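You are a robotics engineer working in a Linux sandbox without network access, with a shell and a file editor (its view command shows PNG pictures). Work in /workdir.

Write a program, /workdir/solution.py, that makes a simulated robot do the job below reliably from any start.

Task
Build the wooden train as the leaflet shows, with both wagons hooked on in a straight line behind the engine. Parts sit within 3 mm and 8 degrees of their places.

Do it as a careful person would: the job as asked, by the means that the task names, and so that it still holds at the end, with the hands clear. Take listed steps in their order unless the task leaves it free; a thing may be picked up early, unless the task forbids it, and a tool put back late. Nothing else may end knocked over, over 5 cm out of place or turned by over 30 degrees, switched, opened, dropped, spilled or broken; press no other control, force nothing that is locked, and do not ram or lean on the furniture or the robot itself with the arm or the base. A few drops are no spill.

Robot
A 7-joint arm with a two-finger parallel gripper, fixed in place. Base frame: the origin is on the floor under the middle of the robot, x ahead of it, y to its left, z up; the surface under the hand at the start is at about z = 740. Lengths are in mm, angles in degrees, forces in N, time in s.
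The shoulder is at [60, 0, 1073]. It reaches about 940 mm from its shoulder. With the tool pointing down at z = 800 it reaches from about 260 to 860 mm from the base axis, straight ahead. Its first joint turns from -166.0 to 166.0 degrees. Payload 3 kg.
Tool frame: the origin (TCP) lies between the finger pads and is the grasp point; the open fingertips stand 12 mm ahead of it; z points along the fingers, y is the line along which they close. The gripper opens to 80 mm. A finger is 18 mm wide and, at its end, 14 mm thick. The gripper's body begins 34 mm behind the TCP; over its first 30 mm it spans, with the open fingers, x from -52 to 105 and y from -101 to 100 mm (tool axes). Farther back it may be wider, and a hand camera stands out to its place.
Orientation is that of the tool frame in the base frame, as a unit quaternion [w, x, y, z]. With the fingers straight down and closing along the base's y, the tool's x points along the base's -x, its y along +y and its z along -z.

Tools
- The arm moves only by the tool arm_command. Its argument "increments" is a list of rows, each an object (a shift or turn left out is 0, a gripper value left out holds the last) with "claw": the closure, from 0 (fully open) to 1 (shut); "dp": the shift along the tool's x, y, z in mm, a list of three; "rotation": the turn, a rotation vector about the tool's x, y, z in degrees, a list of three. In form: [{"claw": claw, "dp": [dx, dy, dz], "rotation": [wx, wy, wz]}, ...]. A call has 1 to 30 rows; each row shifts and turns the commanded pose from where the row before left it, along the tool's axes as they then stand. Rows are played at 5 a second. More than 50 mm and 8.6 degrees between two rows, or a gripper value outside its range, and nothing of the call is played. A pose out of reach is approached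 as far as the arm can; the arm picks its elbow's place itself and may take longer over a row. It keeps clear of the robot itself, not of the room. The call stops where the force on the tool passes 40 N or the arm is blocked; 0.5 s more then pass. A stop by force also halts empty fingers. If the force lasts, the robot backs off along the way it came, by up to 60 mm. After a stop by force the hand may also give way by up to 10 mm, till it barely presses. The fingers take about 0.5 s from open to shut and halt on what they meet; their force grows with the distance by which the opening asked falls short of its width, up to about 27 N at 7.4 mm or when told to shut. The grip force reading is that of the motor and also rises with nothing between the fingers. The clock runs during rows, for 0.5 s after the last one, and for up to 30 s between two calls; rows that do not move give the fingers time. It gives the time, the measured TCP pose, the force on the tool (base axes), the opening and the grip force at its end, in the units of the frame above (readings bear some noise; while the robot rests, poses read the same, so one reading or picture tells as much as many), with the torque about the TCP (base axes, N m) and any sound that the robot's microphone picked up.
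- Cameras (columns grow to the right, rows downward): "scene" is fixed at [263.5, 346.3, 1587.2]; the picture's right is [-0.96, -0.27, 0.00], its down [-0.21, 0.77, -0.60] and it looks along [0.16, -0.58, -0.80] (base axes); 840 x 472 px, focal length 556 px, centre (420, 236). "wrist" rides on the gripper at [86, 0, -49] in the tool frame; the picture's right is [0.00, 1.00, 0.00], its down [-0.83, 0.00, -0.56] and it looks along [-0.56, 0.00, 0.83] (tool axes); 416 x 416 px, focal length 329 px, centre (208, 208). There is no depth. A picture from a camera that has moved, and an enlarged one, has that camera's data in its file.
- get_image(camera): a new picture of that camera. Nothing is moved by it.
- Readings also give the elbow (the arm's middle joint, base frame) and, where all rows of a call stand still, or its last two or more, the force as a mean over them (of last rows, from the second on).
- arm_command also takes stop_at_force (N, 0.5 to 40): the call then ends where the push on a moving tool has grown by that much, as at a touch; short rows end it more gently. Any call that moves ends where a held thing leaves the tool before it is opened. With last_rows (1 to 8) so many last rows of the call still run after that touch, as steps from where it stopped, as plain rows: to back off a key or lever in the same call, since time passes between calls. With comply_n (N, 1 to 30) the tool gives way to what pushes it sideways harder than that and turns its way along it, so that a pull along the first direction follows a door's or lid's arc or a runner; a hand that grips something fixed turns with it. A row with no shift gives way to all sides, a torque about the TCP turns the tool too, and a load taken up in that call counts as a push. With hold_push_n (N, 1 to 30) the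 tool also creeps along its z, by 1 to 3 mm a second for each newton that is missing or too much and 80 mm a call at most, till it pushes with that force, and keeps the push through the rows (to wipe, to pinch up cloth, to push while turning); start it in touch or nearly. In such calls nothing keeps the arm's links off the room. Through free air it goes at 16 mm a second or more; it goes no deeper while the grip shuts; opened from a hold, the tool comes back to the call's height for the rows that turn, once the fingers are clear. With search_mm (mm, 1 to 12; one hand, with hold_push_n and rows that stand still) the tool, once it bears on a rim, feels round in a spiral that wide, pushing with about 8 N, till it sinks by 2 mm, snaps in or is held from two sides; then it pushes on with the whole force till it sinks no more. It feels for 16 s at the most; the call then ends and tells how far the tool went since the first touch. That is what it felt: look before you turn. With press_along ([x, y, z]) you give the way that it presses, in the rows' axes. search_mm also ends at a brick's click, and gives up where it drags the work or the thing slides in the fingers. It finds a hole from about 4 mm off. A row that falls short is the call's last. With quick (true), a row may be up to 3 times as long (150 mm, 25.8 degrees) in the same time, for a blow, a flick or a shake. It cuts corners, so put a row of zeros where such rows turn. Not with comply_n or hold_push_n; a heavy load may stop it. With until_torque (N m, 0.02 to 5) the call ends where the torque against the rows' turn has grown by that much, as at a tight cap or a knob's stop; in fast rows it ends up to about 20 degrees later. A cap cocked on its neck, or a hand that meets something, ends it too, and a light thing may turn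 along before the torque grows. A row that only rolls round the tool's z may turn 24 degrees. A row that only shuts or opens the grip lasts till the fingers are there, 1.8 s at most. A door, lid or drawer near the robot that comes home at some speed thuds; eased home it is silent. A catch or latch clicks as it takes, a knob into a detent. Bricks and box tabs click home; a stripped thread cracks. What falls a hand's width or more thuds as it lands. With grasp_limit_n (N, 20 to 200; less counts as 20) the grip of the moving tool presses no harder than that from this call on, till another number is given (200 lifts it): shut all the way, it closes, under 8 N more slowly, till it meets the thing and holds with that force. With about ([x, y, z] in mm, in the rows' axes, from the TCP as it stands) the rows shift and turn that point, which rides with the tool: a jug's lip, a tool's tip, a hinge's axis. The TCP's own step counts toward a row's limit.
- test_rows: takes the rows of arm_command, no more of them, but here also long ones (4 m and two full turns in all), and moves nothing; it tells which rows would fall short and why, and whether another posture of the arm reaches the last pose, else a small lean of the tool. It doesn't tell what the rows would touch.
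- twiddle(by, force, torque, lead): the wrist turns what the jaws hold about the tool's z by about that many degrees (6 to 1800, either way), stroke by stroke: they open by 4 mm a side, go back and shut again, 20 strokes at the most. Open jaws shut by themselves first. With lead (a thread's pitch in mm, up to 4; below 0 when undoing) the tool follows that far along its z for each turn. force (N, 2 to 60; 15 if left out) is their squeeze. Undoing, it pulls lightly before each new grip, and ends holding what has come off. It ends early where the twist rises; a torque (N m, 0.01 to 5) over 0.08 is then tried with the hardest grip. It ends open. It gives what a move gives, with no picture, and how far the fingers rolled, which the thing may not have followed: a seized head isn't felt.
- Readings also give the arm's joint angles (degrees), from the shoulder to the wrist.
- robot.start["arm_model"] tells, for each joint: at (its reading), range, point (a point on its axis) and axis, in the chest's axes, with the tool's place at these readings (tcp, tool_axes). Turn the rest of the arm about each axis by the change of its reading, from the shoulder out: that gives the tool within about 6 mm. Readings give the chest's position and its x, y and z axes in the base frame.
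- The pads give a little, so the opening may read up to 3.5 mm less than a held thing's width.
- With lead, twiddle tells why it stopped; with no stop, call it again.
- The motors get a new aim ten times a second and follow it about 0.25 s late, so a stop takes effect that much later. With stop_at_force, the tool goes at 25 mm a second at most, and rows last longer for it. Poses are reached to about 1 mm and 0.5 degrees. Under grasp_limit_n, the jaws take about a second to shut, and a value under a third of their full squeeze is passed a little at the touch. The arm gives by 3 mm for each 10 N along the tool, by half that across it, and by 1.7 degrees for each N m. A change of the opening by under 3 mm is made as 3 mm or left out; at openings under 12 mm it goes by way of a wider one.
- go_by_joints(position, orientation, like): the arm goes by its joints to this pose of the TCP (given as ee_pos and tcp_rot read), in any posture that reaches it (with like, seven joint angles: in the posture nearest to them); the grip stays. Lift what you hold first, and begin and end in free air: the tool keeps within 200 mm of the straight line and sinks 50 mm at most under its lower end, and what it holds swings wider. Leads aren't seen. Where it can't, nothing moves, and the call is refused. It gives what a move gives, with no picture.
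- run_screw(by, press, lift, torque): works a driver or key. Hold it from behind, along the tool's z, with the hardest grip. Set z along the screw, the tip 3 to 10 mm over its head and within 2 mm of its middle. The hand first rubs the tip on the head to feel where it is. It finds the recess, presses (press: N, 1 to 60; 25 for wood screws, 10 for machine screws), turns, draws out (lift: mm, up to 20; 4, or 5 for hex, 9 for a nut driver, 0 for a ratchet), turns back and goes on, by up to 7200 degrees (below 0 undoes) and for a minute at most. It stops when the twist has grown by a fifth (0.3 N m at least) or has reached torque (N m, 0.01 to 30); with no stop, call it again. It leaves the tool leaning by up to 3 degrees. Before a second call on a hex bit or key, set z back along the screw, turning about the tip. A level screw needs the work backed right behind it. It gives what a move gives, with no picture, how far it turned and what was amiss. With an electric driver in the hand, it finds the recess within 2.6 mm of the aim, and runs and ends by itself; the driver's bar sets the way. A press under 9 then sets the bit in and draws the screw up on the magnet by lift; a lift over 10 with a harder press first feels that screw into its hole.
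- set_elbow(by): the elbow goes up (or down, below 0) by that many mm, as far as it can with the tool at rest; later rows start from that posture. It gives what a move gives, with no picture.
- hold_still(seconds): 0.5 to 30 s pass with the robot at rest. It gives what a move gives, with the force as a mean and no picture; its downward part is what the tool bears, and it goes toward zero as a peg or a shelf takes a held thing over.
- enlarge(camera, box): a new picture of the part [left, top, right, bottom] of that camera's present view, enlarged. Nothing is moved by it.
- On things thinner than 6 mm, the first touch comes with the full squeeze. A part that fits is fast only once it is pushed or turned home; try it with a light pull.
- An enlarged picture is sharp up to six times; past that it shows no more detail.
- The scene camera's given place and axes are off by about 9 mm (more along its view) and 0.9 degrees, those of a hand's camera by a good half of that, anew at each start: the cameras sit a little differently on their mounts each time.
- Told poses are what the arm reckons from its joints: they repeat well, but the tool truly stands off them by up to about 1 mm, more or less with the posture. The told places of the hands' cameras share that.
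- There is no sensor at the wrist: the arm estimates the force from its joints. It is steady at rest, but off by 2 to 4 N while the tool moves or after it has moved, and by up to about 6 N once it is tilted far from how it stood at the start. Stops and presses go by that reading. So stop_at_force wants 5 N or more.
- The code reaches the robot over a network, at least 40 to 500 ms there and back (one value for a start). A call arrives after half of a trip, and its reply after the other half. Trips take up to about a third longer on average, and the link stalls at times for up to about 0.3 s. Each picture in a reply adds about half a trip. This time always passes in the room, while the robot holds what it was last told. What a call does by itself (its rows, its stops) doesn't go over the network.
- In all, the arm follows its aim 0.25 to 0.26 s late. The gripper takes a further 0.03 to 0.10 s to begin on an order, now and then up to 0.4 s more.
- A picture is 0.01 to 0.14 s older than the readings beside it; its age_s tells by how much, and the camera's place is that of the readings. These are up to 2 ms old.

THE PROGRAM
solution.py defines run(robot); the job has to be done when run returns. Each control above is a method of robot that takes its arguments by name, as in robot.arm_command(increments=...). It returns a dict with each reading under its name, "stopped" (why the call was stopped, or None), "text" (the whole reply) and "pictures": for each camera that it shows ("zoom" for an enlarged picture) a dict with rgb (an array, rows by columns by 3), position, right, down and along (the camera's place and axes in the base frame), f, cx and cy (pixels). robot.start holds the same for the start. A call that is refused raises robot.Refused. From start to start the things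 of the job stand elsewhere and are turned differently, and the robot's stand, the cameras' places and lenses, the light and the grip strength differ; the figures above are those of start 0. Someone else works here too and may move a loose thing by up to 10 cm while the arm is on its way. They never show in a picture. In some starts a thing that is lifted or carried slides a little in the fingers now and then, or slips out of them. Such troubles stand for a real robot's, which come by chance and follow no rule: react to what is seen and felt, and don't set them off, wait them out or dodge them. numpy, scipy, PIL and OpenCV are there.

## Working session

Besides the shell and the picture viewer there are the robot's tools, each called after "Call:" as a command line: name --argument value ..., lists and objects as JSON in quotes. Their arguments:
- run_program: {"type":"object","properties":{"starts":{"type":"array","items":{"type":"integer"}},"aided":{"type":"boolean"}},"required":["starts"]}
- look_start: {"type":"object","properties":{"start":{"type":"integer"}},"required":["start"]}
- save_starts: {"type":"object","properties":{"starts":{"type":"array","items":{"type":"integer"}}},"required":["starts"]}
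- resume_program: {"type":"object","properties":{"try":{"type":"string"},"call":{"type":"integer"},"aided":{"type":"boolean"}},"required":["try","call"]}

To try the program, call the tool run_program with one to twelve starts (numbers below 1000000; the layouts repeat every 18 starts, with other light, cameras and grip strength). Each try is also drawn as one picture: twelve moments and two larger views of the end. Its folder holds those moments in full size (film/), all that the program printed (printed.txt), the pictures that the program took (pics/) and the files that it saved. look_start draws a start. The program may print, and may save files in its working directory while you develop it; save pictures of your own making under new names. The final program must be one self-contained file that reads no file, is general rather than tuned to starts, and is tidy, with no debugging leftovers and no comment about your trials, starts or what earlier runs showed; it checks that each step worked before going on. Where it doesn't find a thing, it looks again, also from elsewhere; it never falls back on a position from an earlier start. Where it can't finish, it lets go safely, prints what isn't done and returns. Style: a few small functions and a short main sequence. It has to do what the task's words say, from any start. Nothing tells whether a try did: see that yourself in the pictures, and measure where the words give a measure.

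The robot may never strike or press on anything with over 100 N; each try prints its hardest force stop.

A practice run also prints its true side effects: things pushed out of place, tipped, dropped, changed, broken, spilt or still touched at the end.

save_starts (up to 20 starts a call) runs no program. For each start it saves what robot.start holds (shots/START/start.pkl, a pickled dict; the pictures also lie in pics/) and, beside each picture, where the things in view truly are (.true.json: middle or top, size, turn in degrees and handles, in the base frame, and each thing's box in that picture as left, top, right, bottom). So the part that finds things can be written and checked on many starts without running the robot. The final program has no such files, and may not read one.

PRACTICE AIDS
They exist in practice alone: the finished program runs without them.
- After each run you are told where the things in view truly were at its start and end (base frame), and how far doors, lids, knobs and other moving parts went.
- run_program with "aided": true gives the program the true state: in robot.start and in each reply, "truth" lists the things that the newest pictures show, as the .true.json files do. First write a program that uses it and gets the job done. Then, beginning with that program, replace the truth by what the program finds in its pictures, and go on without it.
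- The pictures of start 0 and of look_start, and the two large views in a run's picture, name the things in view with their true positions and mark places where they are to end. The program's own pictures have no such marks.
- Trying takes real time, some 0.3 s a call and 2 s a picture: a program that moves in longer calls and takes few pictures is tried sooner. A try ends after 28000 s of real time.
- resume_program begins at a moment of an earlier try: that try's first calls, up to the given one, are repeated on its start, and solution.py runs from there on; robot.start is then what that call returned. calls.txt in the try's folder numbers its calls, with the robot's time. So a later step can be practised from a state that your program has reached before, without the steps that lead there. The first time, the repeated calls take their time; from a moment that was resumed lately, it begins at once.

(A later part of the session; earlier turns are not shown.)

Call:
run_program --starts '[129,130,131,132,133,134]'

```text
start 129: the program ran to its end; ended at 1016 s after 583 calls; force stops 0; side effects: none; picture: runs/095_start129/film.png
truly, at the start (base frame, mm): toy engine middle [397.0, 438.0, 787.0], turned -17.0 degrees; red boiler block middle [153.0, 422.0, 760.0], turned 15.0 degrees; black chimney middle [388.0, 607.0, 762.0], turned -46.0 degrees; yellow steam dome middle [594.0, 370.0, 757.0], turned 42.0 degrees; yellow cab block middle [226.0, 477.0, 762.0], turned -90.0 degrees; black cab roof middle [442.0, 226.0, 748.0], turned -58.0 degrees; goods wagon middle [827.0, 102.0, 788.0], turned -47.0 degrees; orange long block middle [249.0, 382.0, 751.0], turned 138.0 degrees; white round block middle [501.0, 338.0, 751.0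], turned 44.0 degrees; teal long block middle [562.0, 458.0, 751.0], turned 41.0 degrees; yellow round block middle [797.0, 239.0, 751.0], turned -143.0 degrees; green plank middle [362.0, 238.0, 746.0], turned 44.0 degrees; milk wagon middle [714.0, 29.0, 767.0], turned -45.0 degrees; toy milk churn middle [585.0, -73.0, 763.0], turned -50.0 degrees; toy milk churn middle [784.0, 42.0, 763.0], turned 11.0 degrees; toy milk churn middle [599.0, 169.0, 763.0], turned 147.0 degrees
truly, at the end (base frame, mm): toy engine middle [399.0, 436.0, 787.0], turned -25.0 degrees; red boiler block middle [368.0, 450.0, 790.0], turned -24.0 degrees; black chimney middle [353.0, 457.0, 818.0], turned -56.0 degrees; yellow steam dome middle [384.0, 444.0, 813.0], turned 59.0 degrees; yellow cab block middle [419.0, 428.0, 792.0], turned -25.0 degrees; black cab roof middle [419.0, 427.0, 821.0], turned -24.0 degrees; goods wagon middle [526.0, 378.0, 788.0], turned -25.0 degrees; toy engine front wheel middle [352.0, 458.0, 757.0], turned to 2.3 degrees (shut 0.0, open 360.0); toy engine rear wheel middle [419.0, 427.0, 757.0], turned to 7.6 degrees (shut 0.0, open 360.0); peg holder middle [329.0, 576.0, 748.0], turned -45.0 degrees; leaflet middle [783.0, 477.0, 873.0], turned -50.0 degrees; pen middle [375.0, 892.0, 815.0], turned 74.0 degrees
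truly, parts that move: toy engine front wheel turns from 0 (shut) to 360 (open) degrees: 2.3 at the start, 2.3 to 2.3 on the way, 2.3 at the end; toy engine rear wheel turns from 0 (shut) to 360 (open) degrees: 7.6 at the start, 7.6 to 7.6 on the way, 7.6 at the end
Trouble: the roof is not where it was.
The dome leans by 7.9 degrees.
The dome leans by 4.7 degrees.
The chimney leans by 7.7 degrees.
The dome leans by 5.0 degrees.
The chimney leans by 2.3 degrees.
The train is built.

start 130: the program ran to its end; ended at 1000 s after 599 calls; force stops 0; side effects: none; picture: runs/095_start130/film.png
truly, at the start (base frame, mm): toy engine middle [546.0, -157.0, 787.0], turned -89.0 degrees; red boiler block middle [407.0, -57.0, 760.0], turned 87.0 degrees; black chimney middle [692.0, -136.0, 762.0], turned -150.0 degrees; yellow steam dome middle [411.0, -144.0, 757.0], turned 105.0 degrees; yellow cab block middle [624.0, -167.0, 762.0], turned -30.0 degrees; black cab roof middle [499.0, -2.0, 748.0], turned -90.0 degrees; goods wagon middle [583.0, -577.0, 788.0], turned -90.0 degrees; orange long block middle [478.0, -248.0, 751.0], turned 83.0 degrees; white round block middle [748.0, -556.0, 751.0], turned -36.0 degrees; teal long block middle [629.0, -349.0, 751.0], turned 4.0 degrees; yellow round block middle [649.0, -260.0, 751.0], turned -146.0 degrees; green plank middle [336.0, 99.0, 746.0], turned 77.0 degrees; milk wagon middle [482.0, -575.0, 767.0], turned -72.0 degrees; toy milk churn middle [422.0, -284.0, 763.0], turned -169.0 degrees; toy milk churn middle [448.0, -439.0, 763.0], turned -94.0 degrees; toy milk churn middle [508.0, -325.0, 763.0], turned -49.0 degrees
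truly, at the end (base frame, mm): toy engine middle [546.0, -157.0, 787.0], turned -89.0 degrees; red boiler block middle [545.0, -124.0, 790.0], turned 92.0 degrees; black chimney middle [544.0, -108.0, 818.0], turned -161.0 degrees; yellow steam dome middle [545.0, -142.0, 813.0], turned 62.0 degrees; yellow cab block middle [547.0, -180.0, 792.0], turned -88.0 degrees; black cab roof middle [547.0, -180.0, 821.0], turned -89.0 degrees; goods wagon middle [550.0, -297.0, 788.0], turned -88.0 degrees; orange long block middle [550.0, -280.0, 781.0], turned -89.0 degrees; white round block middle [551.0, -336.0, 781.0], turned 89.0 degrees; teal long block middle [550.0, -316.0, 803.0], turned -88.0 degrees; yellow round block middle [549.0, -261.0, 803.0], turned -175.0 degrees; green plank middle [550.0, -297.0, 820.0], turned 92.0 degrees; milk wagon middle [553.0, -453.0, 767.0], turned -89.0 degrees; toy milk churn middle [554.0, -490.0, 793.0], turned 162.0 degrees; toy milk churn middle [553.0, -416.0, 793.0], turned -89.0 degrees; toy milk churn middle [554.0, -453.0, 793.0], turned -66.0 degrees
The dome leans by 7.8 degrees.
The dome leans by 4.8 degrees.
The chimney leans by 7.9 degrees.
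The dome leans by 4.7 degrees.
The chimney leans by 2.4 degrees.
The train is built.

start 131: the program ran to its end; ended at 1186 s after 614 calls; force stops 0; side effects: none; picture: runs/095_start131/film.png
truly, at the start (base frame, mm): toy engine middle [506.0, -8.0, 787.0], turned -84.0 degrees; red boiler block middle [363.0, 131.0, 760.0], turned 16.0 degrees; black chimney middle [384.0, 255.0, 762.0], turned -74.0 degrees; yellow steam dome middle [642.0, -18.0, 757.0], turned 1.0 degrees; yellow cab block middle [324.0, -83.0, 762.0], turned 178.0 degrees; black cab roof middle [499.0, 319.0, 748.0], turned 103.0 degrees; goods wagon middle [624.0, -454.0, 788.0], turned -89.0 degrees; orange long block middle [628.0, -214.0, 751.0], turned 166.0 degrees; white round block middle [560.0, -123.0, 751.0], turned -90.0 degrees; teal long block middle [340.0, -160.0, 751.0], turned -13.0 degrees; yellow round block middle [619.0, 43.0, 751.0], turned -123.0 degrees; green plank middle [355.0, 15.0, 746.0], turned -155.0 degrees; milk wagon middle [334.0, -455.0, 767.0], turned -64.0 degrees; toy milk churn middle [369.0, -310.0, 763.0], turned -27.0 degrees; toy milk churn middle [247.0, -86.0, 763.0], turned 173.0 degrees; toy milk churn middle [522.0, -258.0, 763.0], turned -103.0 degrees
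truly, at the end (base frame, mm): toy engine middle [506.0, -11.0, 787.0], turned -83.0 degrees; red boiler block middle [502.0, 22.0, 790.0], turned -82.0 degrees; black chimney middle [499.0, 38.0, 818.0], turned -111.0 degrees; yellow steam dome middle [504.0, 5.0, 813.0], turned 128.0 degrees; yellow cab block middle [509.0, -33.0, 792.0], turned 98.0 degrees; black cab roof middle [509.0, -34.0, 821.0], turned 97.0 degrees; goods wagon middle [524.0, -150.0, 788.0], turned -83.0 degrees; toy engine front wheel middle [500.0, 40.0, 757.0], turned to 13.5 degrees (shut 0.0, open 360.0); toy engine rear wheel middle [509.0, -33.0, 757.0], turned to 11.9 degrees (shut 0.0, open 360.0); peg holder middle [540.0, 175.0, 748.0], turned -90.0 degrees; leaflet middle [798.0, -128.0, 873.0], turned -95.0 degrees; pen middle [796.0, 365.0, 815.0], turned 29.0 degrees
truly, parts that move: toy engine front wheel turns from 0 (shut) to 360 (open) degrees: 13.5 at the start, 13.5 to 13.5 on the way, 13.5 at the end; toy engine rear wheel turns from 0 (shut) to 360 (open) degrees: 11.9 at the start, 11.9 to 11.9 on the way, 11.9 at the end
Trouble: the boiler is not where it was.
Trouble: the arm stopped: stopped in row 12: the held thing left the tool; the commanded pose is now the measured one.
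Trouble: the arm stopped: stopped in row 6: the held thing left the tool; the commanded pose is now the measured one.
The dome leans by 8.1 degrees.
The dome leans by 4.8 degrees.
The chimney leans by 8.2 degrees.
The dome leans by 5.0 degrees.
The chimney leans by 2.5 degrees.
The train is built.

start 132: the program ran to its end; ended at 920 s after 567 calls; force stops 0; side effects: none; picture: runs/095_start132/film.png
truly, at the start (base frame, mm): toy engine middle [273.0, 596.0, 787.0], turned -24.0 degrees; red boiler block middle [297.0, 826.0, 760.0], turned 71.0 degrees; black chimney middle [380.0, 462.0, 762.0], turned -3.0 degrees; yellow steam dome middle [477.0, 635.0, 757.0], turned 44.0 degrees; yellow cab block middle [98.0, 753.0, 762.0], turned -2.0 degrees; black cab roof middle [111.0, 608.0, 748.0], turned 55.0 degrees; goods wagon middle [641.0, 313.0, 788.0], turned -44.0 degrees; orange long block middle [351.0, 701.0, 751.0], turned 156.0 degrees; white round block middle [480.0, 116.0, 751.0], turned 176.0 degrees; teal long block middle [358.0, 397.0, 751.0], turned 145.0 degrees; yellow round block middle [439.0, 572.0, 751.0], turned -157.0 degrees; green plank middle [172.0, 484.0, 746.0], turned 37.0 degrees; milk wagon middle [580.0, 172.0, 767.0], turned -24.0 degrees; toy milk churn middle [486.0, 520.0, 763.0], turned 168.0 degrees; toy milk churn middle [409.0, 278.0, 763.0], turned -80.0 degrees; toy milk churn middle [234.0, 352.0, 763.0], turned 110.0 degrees
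truly, at the end (base frame, mm): toy engine middle [276.0, 595.0, 787.0], turned -24.0 degrees; red boiler block middle [245.0, 608.0, 790.0], turned -23.0 degrees; black chimney middle [230.0, 615.0, 818.0], turned 13.0 degrees; yellow steam dome middle [260.0, 602.0, 813.0], turned 156.0 degrees; yellow cab block middle [297.0, 587.0, 792.0], turned -24.0 degrees; black cab roof middle [297.0, 587.0, 821.0], turned -25.0 degrees; goods wagon middle [405.0, 539.0, 788.0], turned -24.0 degrees; orange long block middle [388.0, 547.0, 781.0], turned 156.0 degrees; white round block middle [439.0, 524.0, 781.0], turned -127.0 degrees; teal long block middle [423.0, 532.0, 803.0], turned 156.0 degrees; yellow round block middle [372.0, 554.0, 803.0], turned -142.0 degrees; green plank middle [406.0, 539.0, 820.0], turned -24.0 degrees; milk wagon middle [547.0, 476.0, 767.0], turned -24.0 degrees; toy milk churn middle [547.0, 475.0, 793.0], turned 170.0 degrees; toy milk churn middle [512.0, 491.0, 793.0], turned -69.0 degrees; toy milk churn middle [581.0, 460.0, 793.0], turned 95.0 degrees
The dome leans by 8.6 degrees.
The dome leans by 5.0 degrees.
The chimney leans by 7.8 degrees.
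The dome leans by 5.7 degrees.
The chimney leans by 2.6 degrees.
The train is built.

start 133: the program ran to its end; ended at 1351 s after 791 calls; force stops 0; side effects: none; picture: runs/095_start133/film.png
truly, at the start (base frame, mm): toy engine middle [502.0, 416.0, 787.0], turned -33.0 degrees; red boiler block middle [272.0, 483.0, 760.0], turned 3.0 degrees; black chimney middle [262.0, 289.0, 762.0], turned 51.0 degrees; yellow steam dome middle [420.0, 682.0, 757.0], turned -56.0 degrees; yellow cab block middle [471.0, 303.0, 762.0], turned 106.0 degrees; black cab roof middle [310.0, 228.0, 748.0], turned -132.0 degrees; goods wagon middle [918.0, 123.0, 788.0], turned -53.0 degrees; orange long block middle [477.0, 186.0, 751.0], turned 105.0 degrees; white round block middle [615.0, 260.0, 751.0], turned 12.0 degrees; teal long block middle [570.0, 208.0, 751.0], turned -29.0 degrees; yellow round block middle [661.0, -126.0, 751.0], turned 162.0 degrees; green plank middle [156.0, 409.0, 746.0], turned 102.0 degrees; milk wagon middle [766.0, 12.0, 767.0], turned -35.0 degrees; toy milk churn middle [507.0, 67.0, 763.0], turned -70.0 degrees; toy milk churn middle [377.0, 290.0, 763.0], turned 95.0 degrees; toy milk churn middle [557.0, 131.0, 763.0], turned 110.0 degrees
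truly, at the end (base frame, mm): toy engine middle [507.0, 413.0, 787.0], turned -36.0 degrees; red boiler block middle [480.0, 433.0, 790.0], turned -34.0 degrees; black chimney middle [466.0, 442.0, 818.0], turned 120.0 degrees; yellow steam dome middle [494.0, 423.0, 813.0], turned -63.0 degrees; yellow cab block middle [526.0, 400.0, 792.0], turned 143.0 degrees; black cab roof middle [526.0, 400.0, 821.0], turned -37.0 degrees; goods wagon middle [620.0, 332.0, 788.0], turned -36.0 degrees; orange long block middle [606.0, 343.0, 781.0], turned 144.0 degrees; white round block middle [650.0, 311.0, 781.0], turned -30.0 degrees; teal long block middle [636.0, 321.0, 803.0], turned -36.0 degrees; yellow round block middle [591.0, 354.0, 803.0], turned -150.0 degrees; green plank middle [621.0, 332.0, 820.0], turned 144.0 degrees; milk wagon middle [746.0, 241.0, 767.0], turned -37.0 degrees; toy milk churn middle [746.0, 242.0, 793.0], turned -61.0 degrees; toy milk churn middle [776.0, 219.0, 793.0], turned 65.0 degrees; toy milk churn middle [716.0, 263.0, 793.0], turned 116.0 degrees
Trouble: the arm stopped: stopped in row 5: the held thing left the tool; the commanded pose is now the measured one.
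Trouble: the chimney is not in its seat.
Trouble: the chimney is not where it was.
The dome leans by 8.3 degrees.
The dome leans by 4.9 degrees.
The chimney leans by 7.9 degrees.
The dome leans by 4.8 degrees.
The chimney leans by 2.3 degrees.
The train is built.

start 134: the program ran to its end; ended at 973 s after 583 calls; force stops 0; side effects: none; picture: runs/095_start134/film.png
truly, at the start (base frame, mm): toy engine middle [510.0, -129.0, 787.0], turned -92.0 degrees; red boiler block middle [398.0, 8.0, 760.0], turned -143.0 degrees; black chimney middle [598.0, 173.0, 762.0], turned -175.0 degrees; yellow steam dome middle [477.0, 67.0, 757.0], turned 82.0 degrees; yellow cab block middle [639.0, -98.0, 762.0], turned 92.0 degrees; black cab roof middle [638.0, 47.0, 748.0], turned 84.0 degrees; goods wagon middle [516.0, -529.0, 788.0], turned -129.0 degrees; orange long block middle [564.0, -265.0, 751.0], turned -141.0 degrees; white round block middle [610.0, -175.0, 751.0], turned 113.0 degrees; teal long block middle [291.0, -218.0, 751.0], turned 32.0 degrees; yellow round block middle [513.0, -357.0, 751.0], turned 35.0 degrees; green plank middle [368.0, -107.0, 746.0], turned 135.0 degrees; milk wagon middle [356.0, -454.0, 767.0], turned -73.0 degrees; toy milk churn middle [394.0, -236.0, 763.0], turned -85.0 degrees; toy milk churn middle [268.0, -507.0, 763.0], turned 61.0 degrees; toy milk churn middle [643.0, -354.0, 763.0], turned 2.0 degrees
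truly, at the end (base frame, mm): toy engine middle [512.0, -132.0, 787.0], turned -93.0 degrees; red boiler block middle [514.0, -98.0, 790.0], turned 88.0 degrees; black chimney middle [514.0, -82.0, 818.0], turned 154.0 degrees; yellow steam dome middle [513.0, -115.0, 813.0], turned 21.0 degrees; yellow cab block middle [511.0, -155.0, 792.0], turned 87.0 degrees; black cab roof middle [511.0, -154.0, 821.0], turned 87.0 degrees; goods wagon middle [506.0, -272.0, 788.0], turned -93.0 degrees; orange long block middle [507.0, -254.0, 781.0], turned 87.0 degrees; white round block middle [505.0, -309.0, 781.0], turned 66.0 degrees; teal long block middle [506.0, -291.0, 803.0], turned -94.0 degrees; yellow round block middle [509.0, -236.0, 803.0], turned 40.0 degrees; green plank middle [507.0, -273.0, 820.0], turned 87.0 degrees; milk wagon middle [499.0, -427.0, 767.0], turned -93.0 degrees; toy milk churn middle [499.0, -427.0, 793.0], turned -31.0 degrees; toy milk churn middle [498.0, -465.0, 793.0], turned 87.0 degrees; toy milk churn middle [501.0, -391.0, 793.0], turned 45.0 degrees
Trouble: the arm stopped: stopped in row 5: the held thing left the tool; the commanded pose is now the measured one.
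The dome leans by 8.6 degrees.
The dome leans by 5.8 degrees.
The chimney leans by 7.9 degrees.
The dome leans by 5.7 degrees.
The chimney leans by 3.6 degrees.
The train is built.
```

View /workdir/runs/095_start129/film.png

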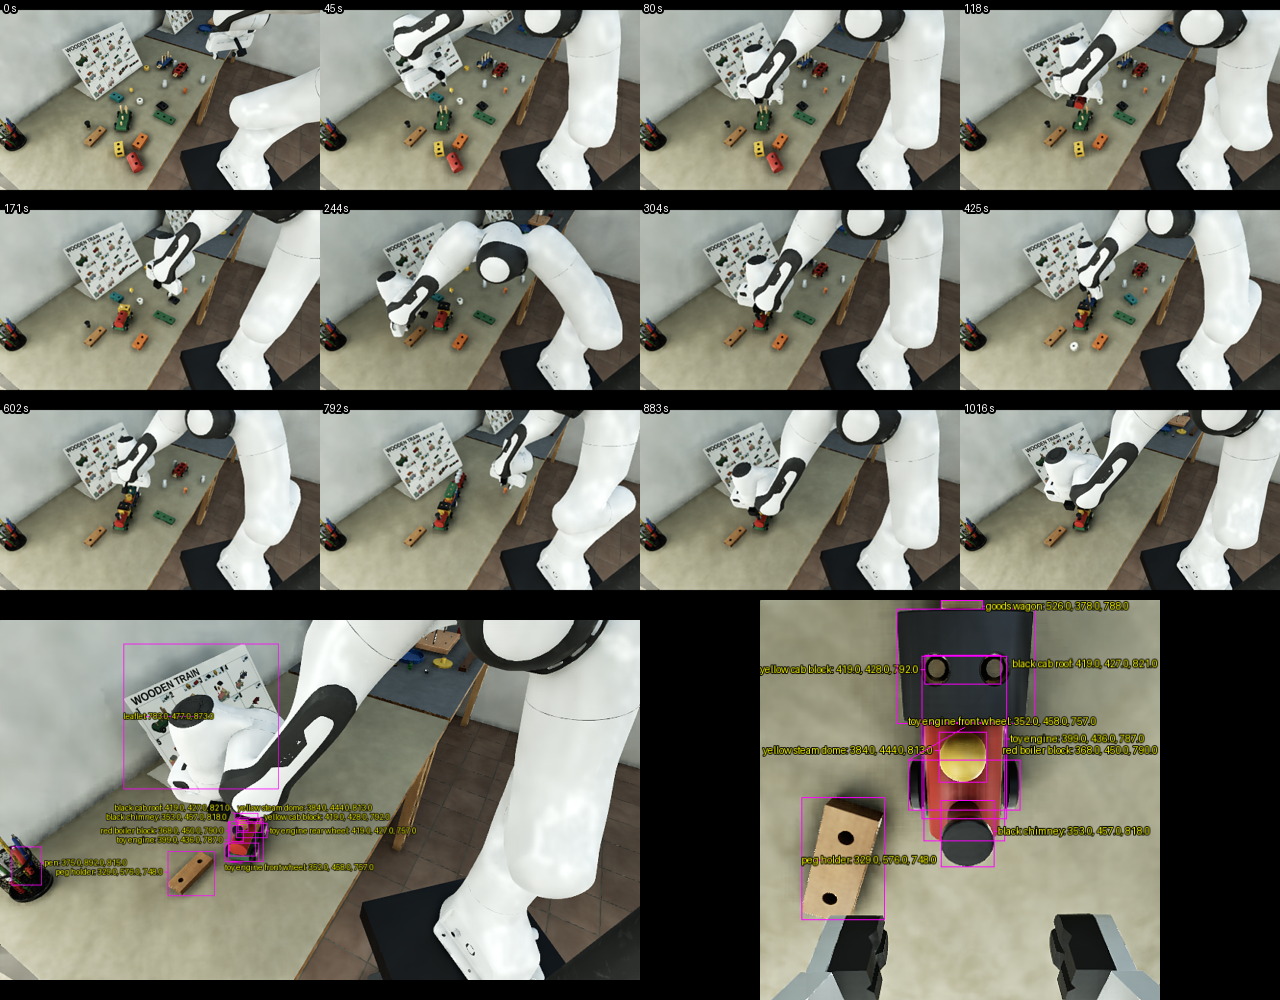

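View /workdir/runs/095_start131/film.png

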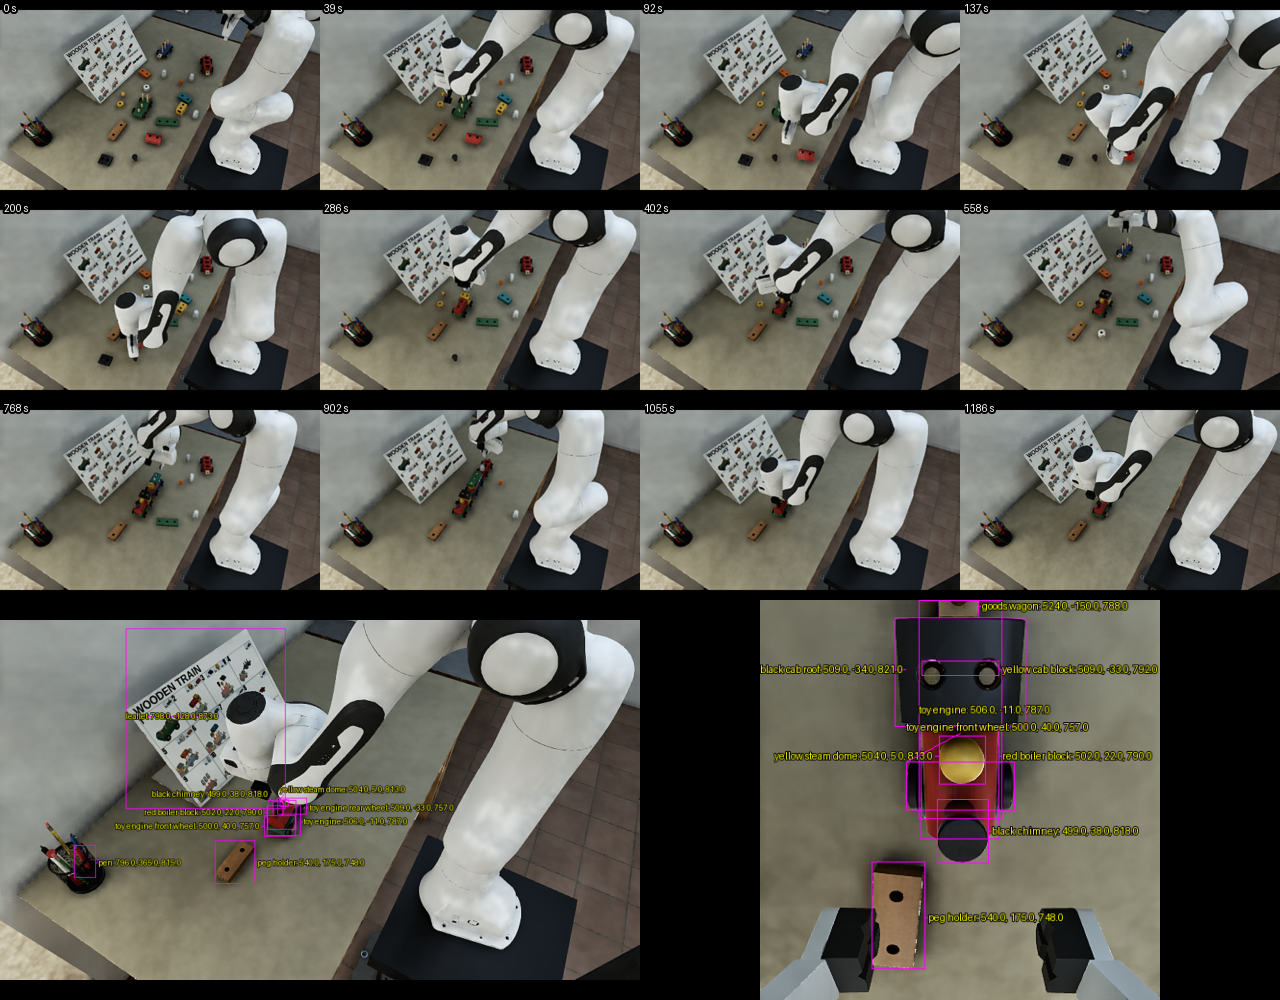

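```bash
cd /workdir && cat dev/p.py; ls runs/095_start129 runs/095_start129/film; ls runs/095_start129/pics | tail -8; tail -12 runs/095_start129/calls.txt | cut -c1-200
```

```text
# p.py RUN t0 t1 [show i,j,..] : pictures of a final-build run between two robot times
import sys,glob,json,os,cv2,numpy as np
R='/workdir/runs/'+sys.argv[1]; t0,t1=map(float,sys.argv[2:4])
calls=[l.split() for l in open(R+'/calls.txt')]
shots=[c for c in calls if c[3] in('get_image','enlarge')]
files=sorted(glob.glob(R+'/pics/*.png'),key=lambda f:int(os.path.basename(f).split('_')[0]))[2:]
print(len(shots),len(files)); ims=[]
want=list(map(int,sys.argv[4].split(','))) if len(sys.argv)>4 else []
for i,(c,f) in enumerate(zip(shots,files)):
    if t0<=float(c[1])<=t1 and not want:
        j=json.load(open(f[:-3]+'json')); print(f"{i}:c{c[0]} t{float(c[1]):.0f} {[round(x) for x in j['position']]}",end='; ')
    if i in want:
        im=cv2.resize(cv2.imread(f),(416,416)); cv2.putText(im,f'{i} t{c[1]}',(4,18),0,0.6,(0,255,255),2); ims.append(im)
if ims:
    ims+=[np.zeros_like(ims[0])]*(-len(ims)%4); cv2.imwrite('/workdir/dev/a.png',np.vstack([np.hstack(ims[i:i+4]) for i in range(0,len(ims),4)]))
runs/095_start129:
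calls.txt
film
film.png
pics
printed.txt
solution.py

runs/095_start129/film:
00_0s.png
01_45s.png
02_80s.png
03_118s.png
04_171s.png
05_244s.png
06_304s.png
07_425s.png
08_602s.png
09_792s.png
10_883s.png
11_1016s.png
623_wrist.json
623_wrist.png
625_wrist.json
625_wrist.png
629_zoom.json
629_zoom.png
634_zoom.json
634_zoom.png
572 992.8 s get_image
573 999.9 s arm_command
574 1003.0 s arm_command
575 1005.3 s arm_command
576 1005.5 s enlarge
577 1007.9 s arm_command
578 1008.8 s arm_command
579 1010.1 s arm_command
580 1012.4 s arm_command
581 1012.6 s enlarge
582 1015.0 s arm_command
583 1015.9 s arm_command
```

```bash
cd /workdir && python3 dev/p.py 095_start129 880 1020; echo; python3 dev/p.py 095_start131 1050 1190; echo; sed -n '/^def approach/,$p' solution.py
```

```text
230 230
187:c483 t880 [454, 423, 894]; 188:c485 t882 [454, 423, 894]; 189:c487 t883 [454, 424, 894]; 190:c489 t884 [454, 424, 894]; 191:c491 t886 [454, 424, 894]; 192:c493 t887 [454, 424, 894]; 193:c495 t888 [454, 424, 894]; 194:c497 t890 [454, 424, 894]; 195:c499 t891 [454, 426, 894]; 196:c501 t893 [455, 426, 894]; 197:c503 t894 [455, 426, 894]; 198:c505 t895 [456, 426, 894]; 199:c509 t906 [434, 551, 964]; 200:c511 t914 [337, 336, 964]; 201:c513 t917 [436, 337, 964]; 202:c517 t935 [450, 414, 894]; 203:c522 t942 [419, 428, 910]; 204:c524 t944 [416, 421, 909]; 205:c526 t945 [416, 421, 909]; 206:c528 t947 [416, 420, 909]; 207:c530 t948 [416, 420, 910]; 208:c532 t949 [416, 420, 910]; 209:c534 t951 [416, 420, 910]; 210:c536 t952 [415, 419, 910]; 211:c538 t954 [415, 419, 910]; 212:c540 t955 [415, 419, 910]; 213:c542 t956 [414, 418, 910]; 214:c544 t958 [414, 418, 909]; 215:c546 t959 [414, 418, 909]; 216:c548 t961 [414, 418, 909]; 217:c550 t962 [414, 417, 909]; 218:c552 t963 [414, 417, 909]; 219:c554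 t965 [414, 417, 909]; 220:c556 t966 [413, 416, 910]; 221:c558 t967 [413, 416, 910]; 222:c560 t969 [413, 416, 910]; 223:c562 t970 [413, 416, 910]; 224:c564 t972 [413, 415, 910]; 225:c568 t983 [336, 336, 964]; 226:c570 t990 [434, 551, 964]; 227:c572 t993 [498, 475, 964]; 228:c576 t1006 [449, 414, 893]; 229:c581 t1013 [418, 428, 910]; 
237 237
200:c526 t1051 [525, -66, 894]; 201:c530 t1062 [622, 18, 964]; 202:c532 t1070 [388, -11, 964]; 203:c534 t1073 [419, 83, 965]; 204:c538 t1089 [513, -68, 894]; 205:c543 t1096 [509, -35, 910]; 206:c545 t1099 [502, -35, 910]; 207:c547 t1100 [502, -35, 910]; 208:c549 t1102 [502, -35, 910]; 209:c551 t1104 [501, -36, 910]; 210:c553 t1105 [501, -36, 910]; 211:c555 t1107 [501, -36, 910]; 212:c557 t1109 [501, -36, 910]; 213:c559 t1110 [500, -36, 910]; 214:c561 t1112 [500, -36, 910]; 215:c563 t1114 [499, -36, 910]; 216:c565 t1115 [499, -36, 910]; 217:c567 t1117 [499, -36, 910]; 218:c569 t1118 [499, -36, 910]; 219:c571 t1120 [499, -36, 910]; 220:c573 t1122 [498, -36, 910]; 221:c575 t1123 [498, -36, 910]; 222:c577 t1125 [497, -36, 910]; 223:c579 t1126 [497, -36, 910]; 224:c581 t1128 [496, -36, 910]; 225:c583 t1130 [496, -36, 910]; 226:c585 t1131 [496, -36, 910]; 227:c587 t1133 [496, -37, 910]; 228:c589 t1135 [496, -36, 910]; 229:c591 t1136 [496, -37, 910]; 230:c593 t1138 [496, -37, 910]; 231:c595 t1139 [494, -36, 910]; 232:c599 t1151 [622, 18, 964]; 233:c601 t1158 [388, -12, 964]; 234:c603 t1162 [440, -96, 964]; 235:c607 t1175 [513, -68, 894]; 236:c612 t1182 [510, -35, 910]; 
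def approach(hand, mark, place, wary):
    """Bring the tool to place(), which follows the mark as it is measured in each new picture."""
    views = []
    for _ in range(4):
        views.append(hand.look())
        if mark and hand.unsure:
            raise Trouble(f'the {hand.held.name} has slid too far in the fingers')
        if mark and hand.sight(mark, hand.arm.tool) > 0.25:
            before = mark.pose
            hand.locate(mark, views[:1] + views[1:][-1:])
            if max(differ(before, mark.pose)) > 8:
                raise Trouble(f'the {mark.name} has moved')
        elif mark:
            hand.glimpse(mark, views[-1])
        if wary and len(views) == 1:
            hand.watch(views[0])
        hand.arm.catch_up(views[-1].tool)
        distance, angle = differ(hand.arm.aim, place())
        if distance < 2 and angle < 1.5:
            break
        hand.close_in(place())
    return place()


def descend(arm, above, depth):
    """Go straight down from a pose close by, till a touch; returns the way that was left."""
    arm.follow([above] + line(above, raised(above, -depth), 4), stop_at_force=7)
    return arm.aim[2, 3] - above[2, 3] + depth


def reach(hand, move, wary, leeway=0):
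    """Bring the fingers down to a thing; with a leeway, till they touch at about that height."""
    thing, grasp = move.thing, move.grasp
    thing.pose = move.start
    over = bounds(*thing.body)[0, 1, 2] - (thing.pose @ grasp.tool)[2, 3] + 24

    def place():
        return raised(thing.pose @ grasp.tool, over)

    grasp.cost += 10
    hand.arm.jaws(grasp.opening)
    hand.travel(raised(place(), 55))
    if descend(hand.arm, approach(hand, thing, place, wary), over + leeway) > 2 * leeway + 2.5:
        raise Trouble(f'the fingers met something on their way down to the {thing.name}')


def pick(hand, move, wary):
    """Lift a thing. If it slides, it is set straight back down, unless that has been tried."""
    thing, perched = move.thing, move.thing.perched
    reach(hand, move, wary)
    out = unit(UP + (thing.kind.rest(thing.pose) == 0) * thing.pose[:3, 2])
    hand.take(thing, move.grasp)
    hand.check(hand.arm.move(shift(*45 * out) @ hand.arm.aim, 20, rest=1))
    hand.look()
    if not hand.unsure:
        move.grasp.cost -= 10
    elif wary and not perched:
        descend(hand.arm, hand.arm.aim, 48)
        thing.pose = move.start
        release(hand, 80)
        raise Trouble(f'the {thing.name} has slid in the fingers')


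def drag(hand, move, wary):
    """Press lightly on a thing, and slide it to where the fingers get round it."""
    reach(hand, move, wary, 5)
    hand.layout.lose(move.thing)
    hand.check(hand.arm.rub(move.goal[:3, 3] - move.start[:3, 3], 5))


def nestle(hand, engine, goal, points):
    """Ease a part into the round boiler, and press it on lightly in the lean that it rests in.

    Let go upright, it would topple against the wall of its hole, and could spring out.
    """
    seat = pose(goal[:3, 3], (0, 0, heading(engine.pose)))

    def way(lean, heights):
        return [raised(leaned(seat, lean * ramp(z, 10, 0)) @ inv(seat) @ goal, z) for z in heights]

    lean = min(8, -8, key=lambda lean: hand.held.grasp.bother(*way(lean, [0]), points, LEEWAY))
    for force, heights in ((7, (20, 20, *np.arange(17, 4, -1.5))), (15, np.arange(3.7, -2.5, -1))):
        if hand.arm.follow([T @ inv(hand.hold) for T in way(lean, heights)], stop_at_force=force):
            break


def lower(hand, mark, goal, entry, press, wary):
    """Put the held thing down at goal(), from `entry` above it; returns how high it stayed."""
    above = approach(hand, mark, lambda: raised(goal(), entry + 6) @ inv(hand.hold), wary)
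    points = cloud(hand.layout.bodies())
    if mark and np.isinf(hand.held.grasp.bother(goal(), points, LEEWAY)):
        raise Trouble(f'the {hand.held.name} cannot be seated as it is held now')
    if mark and any(hand.held.kind.rocks):
        nestle(hand, mark, goal(), points)
    else:
        descend(hand.arm, above, entry + 6 + press)
    hand.look()
    foot = EYE if hand.held.kind.turn == 360 else (0, 0, 0)
    return apply(hand.held.pose, foot)[2] - apply(goal(), foot)[2]


def release(hand, rise):
    hand.let_go()
    hand.check(hand.arm.move(raised(hand.arm.aim, rise), 25, rest=1))


def park(hand, goal, wary):
    thing = hand.held
    hand.travel(raised(goal, 60 + SAG * hand.unsure) @ inv(hand.hold))
    if lower(hand, None, lambda: goal, 14 + SAG * hand.unsure, 3, wary) > 6.5 and not hand.unsure:
        raise InTheWay(f'the {thing.name} met something on its way down to the table')
    release(hand, 80)
    hand.locate(thing, [hand.look()])


def insert(hand, carrier, goal, wary):
    """Bring the held thing into its seat on a vehicle, and let go."""
    thing, (_, _, place, entry) = hand.held, STEPS[hand.layout.todo[0]]
    seat = inv(carrier.pose) @ goal
    press = 0.5 if thing.kind.turn < 360 and abs(place[0]) > 50 else 4
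    for attempt in range(3):
        hand.travel(hand.vantage(carrier, raised(carrier.pose @ seat, entry + 6) @ inv(hand.hold)))
        hand.layout.doubt(carrier)
        gap = lower(hand, carrier, lambda: carrier.pose @ seat, entry, press, wary and not attempt)
        if gap < (7 if thing.kind.turn == 360 else 2.5):
            return release(hand, entry + 55)
        hand.check(hand.arm.move(raised(hand.arm.aim, entry + 25 - gap), 3, rest=1))
    raise Trouble(f'the {thing.name} does not go into its seat')


def mount(hand, goal, wary):
    layout, thing, step = hand.layout, hand.held, hand.layout.todo[0]
    carrier, = layout.named(STEPS[step][1])
    insert(hand, carrier, goal, wary)
    view = hand.look()
    if thing.kind.turn == 360:
        hand.locate(thing, [view])
        if not hooked(thing, layout.seat(step), [view], layout.bodies(thing)):
            raise Trouble(f'the {thing.name} is not hooked on')
        return layout.attach(step, thing, carrier)
    layout.attach(step, thing, carrier)
    hand.locate(carrier, [view])
    if not any(thing.kind.rocks) and hand.in_order(carrier, view):
        layout.unchecked.remove(carrier)


def advance(hand, wary):
    """Put the next part on the train, or move one that is in the way or is badly held."""
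    layout = hand.layout
    if hand.held:
        move, final = layout.parking(hand.held), False
        if not move.thing:
            raise Trouble(f'no place to put the {hand.held.name} down')
    else:
        move, final = layout.next_move()
        if not move.grasp:
            hand.locate(move.thing, hand.close_up(move.thing, move.thing.pose[:3, 3]))
            raise Trouble(f'no way to move the {move.thing.name}')
        if not move.grasp.width:
            return drag(hand, move, wary)
        pick(hand, move, wary)
        if hand.unsure and final:
            return advance(hand, wary)
    (mount if final else park)(hand, move.goal, wary)
    if not layout.todo:
        layout.doubt(*[thing for thing in layout.things if thing.load])


def straddle(hand, part, seat):
    """Bring the open fingers to both sides of a seated part's top, with the camera on it."""
    hand.arm.jaws(50)
    poses = [seat @ pose((0, 0, ROCKERS[part.name][0]), (0, 0, azimuth)) @ spin(y=180 + tilt)
             for azimuth, tilt in ((180, 12), (180, 24), (0, 24), (180, 0), (0, 12), (0, 0))]
    T = next((T for T in poses if hand.fits(T, 4) and hand.fits(raised(T, 45), 4)), None)
    if T is None:
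        raise NoWay(f'no way to the {part.name}')
    hand.travel(raised(T, 45))
    hand.check(hand.arm.move(T, 10, rest=1))


def nudge(hand, part, seat, blockers):
    """If a part leans too far, push it upright a hair at a time. True if it was touched."""
    arm, start = hand.arm, hand.arm.aim
    lean, T = hand.lean(part, seat, blockers)
    print(f'The {part.name} leans by {abs(lean):.1f} degrees.')
    if abs(lean) < 6.5:
        return False
    side = np.sign(lean) * seat[:3, 1]
    leaning, upright = (arm.width / 2 - ((apply(P, part.shape.skin) - start[:3, 3]) @ side).max()
                        for P in (T, seat))
    for way in np.arange(leaning - 1.5, upright + 2, 0.3):
        hand.check(arm.move(shift(*-way * side) @ start, 3, rest=1))
        if np.sign(lean) * hand.lean(part, seat, blockers)[0] < ROCKERS[part.name][1]:
            break
    hand.check(arm.move(start, 2, rest=8))
    return True


def straighten(hand):
    """Right the first of the dome and the chimney that leans too far; False if neither does."""
    engine, = hand.layout.named('engine')
    seats = {part.name: (part, seat, others) for part, seat, others in hand.seats(engine)}
    for part, seat, others in map(seats.get, ROCKERS):
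        straddle(hand, part, seat)
        touched = nudge(hand, part, seat, others)
        hand.check(hand.arm.move(raised(hand.arm.aim, 45), 10, rest=1))
        if touched:
            hand.layout.doubt(engine)
            return True
    return False


def recover(hand, trouble=None):
    """Get clear after a trouble, and see where things are now.

    What is held is put down first, unless it is in doubt where there is room for it.
    """
    tool, held = hand.arm.tool, hand.held
    hand.rise(110)
    if hand.dropped:
        held.pose, held.perched = tool @ hand.hold, True
        hand.let_go()
        hand.layout.lose(held)
    elif held and not hand.layout.lacking and not isinstance(trouble, InTheWay):
        advance(hand, True)
    if not hand.held:
        hand.arm.jaws(80)
    hand.review(np.r_[tool[:2, 3], TABLE])


def finish(hand):
    """Raise the hand from the finished train, and say how that stands."""
    hand.rise(150)
    kinks = ', '.join(STEPS[step][0] for step in hand.layout.kinks())
    print(f'Not done: not in line: {kinks}.' if kinks else 'The train is built.')


def give_up(hand):
    """Put down what is held, and say what is not done."""
    for _ in range(3):
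        with suppress(Trouble):
            hand.rise(110)
            if hand.held:
                recover(hand) if hand.dropped else advance(hand, False)
    left = ', '.join(STEPS[step][0] for step in hand.layout.todo)
    print(f'Not done: {left or "the last check"}.')


def run(robot):
    hand, troubles, pending, wary = Hand(robot), [], None, True
    for _ in range(150):
        layout = hand.layout
        try:
            if layout.area is None:
                hand.survey(45 + 15 * min(len(troubles), 2))
            elif pending or layout.lacking and not hand.held:
                recover(hand, pending)
            elif layout.unchecked and not hand.held:
                hand.inspect(layout.unchecked[0])
            elif layout.todo:
                step = layout.todo[0]
                advance(hand, wary)
                wary = wary or step in layout.placed
            elif not straighten(hand):
                return finish(hand)
            pending = None
        except Trouble as trouble:
            print(f'Trouble: {trouble}.')
            troubles.append((str(trouble), len(layout.placed)))
            pending, wary = trouble, False
            if len(troubles) > 30 or troubles.count(troubles[-1]) > 5:
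                break
    give_up(hand)
```

```bash
cd /workdir && python3 dev/p.py 095_start129 800 878; echo; python3 dev/p.py 095_start131 940 1030
```

```text
230 230
173:c449 t802 [814, 244, 931]; 174:c451 t804 [815, 242, 867]; 175:c453 t808 [815, 242, 842]; 176:c456 t811 [814, 242, 915]; 177:c459 t818 [433, 551, 964]; 178:c461 t825 [335, 337, 964]; 179:c463 t828 [271, 412, 964]; 180:c465 t838 [476, 274, 964]; 181:c467 t842 [575, 273, 964]; 182:c470 t851 [476, 486, 965]; 183:c472 t858 [619, 207, 966]; 184:c474 t861 [717, 207, 966]; 185:c476 t865 [554, 283, 966]; 
237 237
179:c475 t942 [540, -323, 905]; 180:c478 t945 [539, -322, 972]; 181:c482 t952 [413, -163, 902]; 182:c484 t954 [412, -164, 847]; 183:c488 t960 [413, -164, 872]; 184:c490 t963 [534, -236, 936]; 185:c492 t966 [542, -296, 871]; 186:c494 t970 [542, -296, 847]; 187:c497 t973 [542, -295, 919]; 188:c499 t979 [387, -11, 963]; 189:c501 t986 [622, 19, 964]; 190:c503 t992 [441, -95, 964]; 191:c505 t1002 [407, -163, 964]; 192:c507 t1006 [459, -247, 964]; 193:c509 t1013 [589, -50, 964]; 194:c511 t1020 [426, -318, 965]; 195:c513 t1024 [478, -403, 965]; 
```

```bash
cd /workdir && python3 dev/p.py 095_start129 0 0 180,183,185,225 && cp dev/a.png dev/a1.png && python3 dev/p.py 095_start131 0 0 191,194,195,233 && python3 -c "
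import cv2,numpy as np
cv2.imwrite('/workdir/dev/b.png',np.vstack([cv2.imread('/workdir/dev/a1.png'),cv2.imread('/workdir/dev/a.png')]))"
```

```text
230 230
237 237
```

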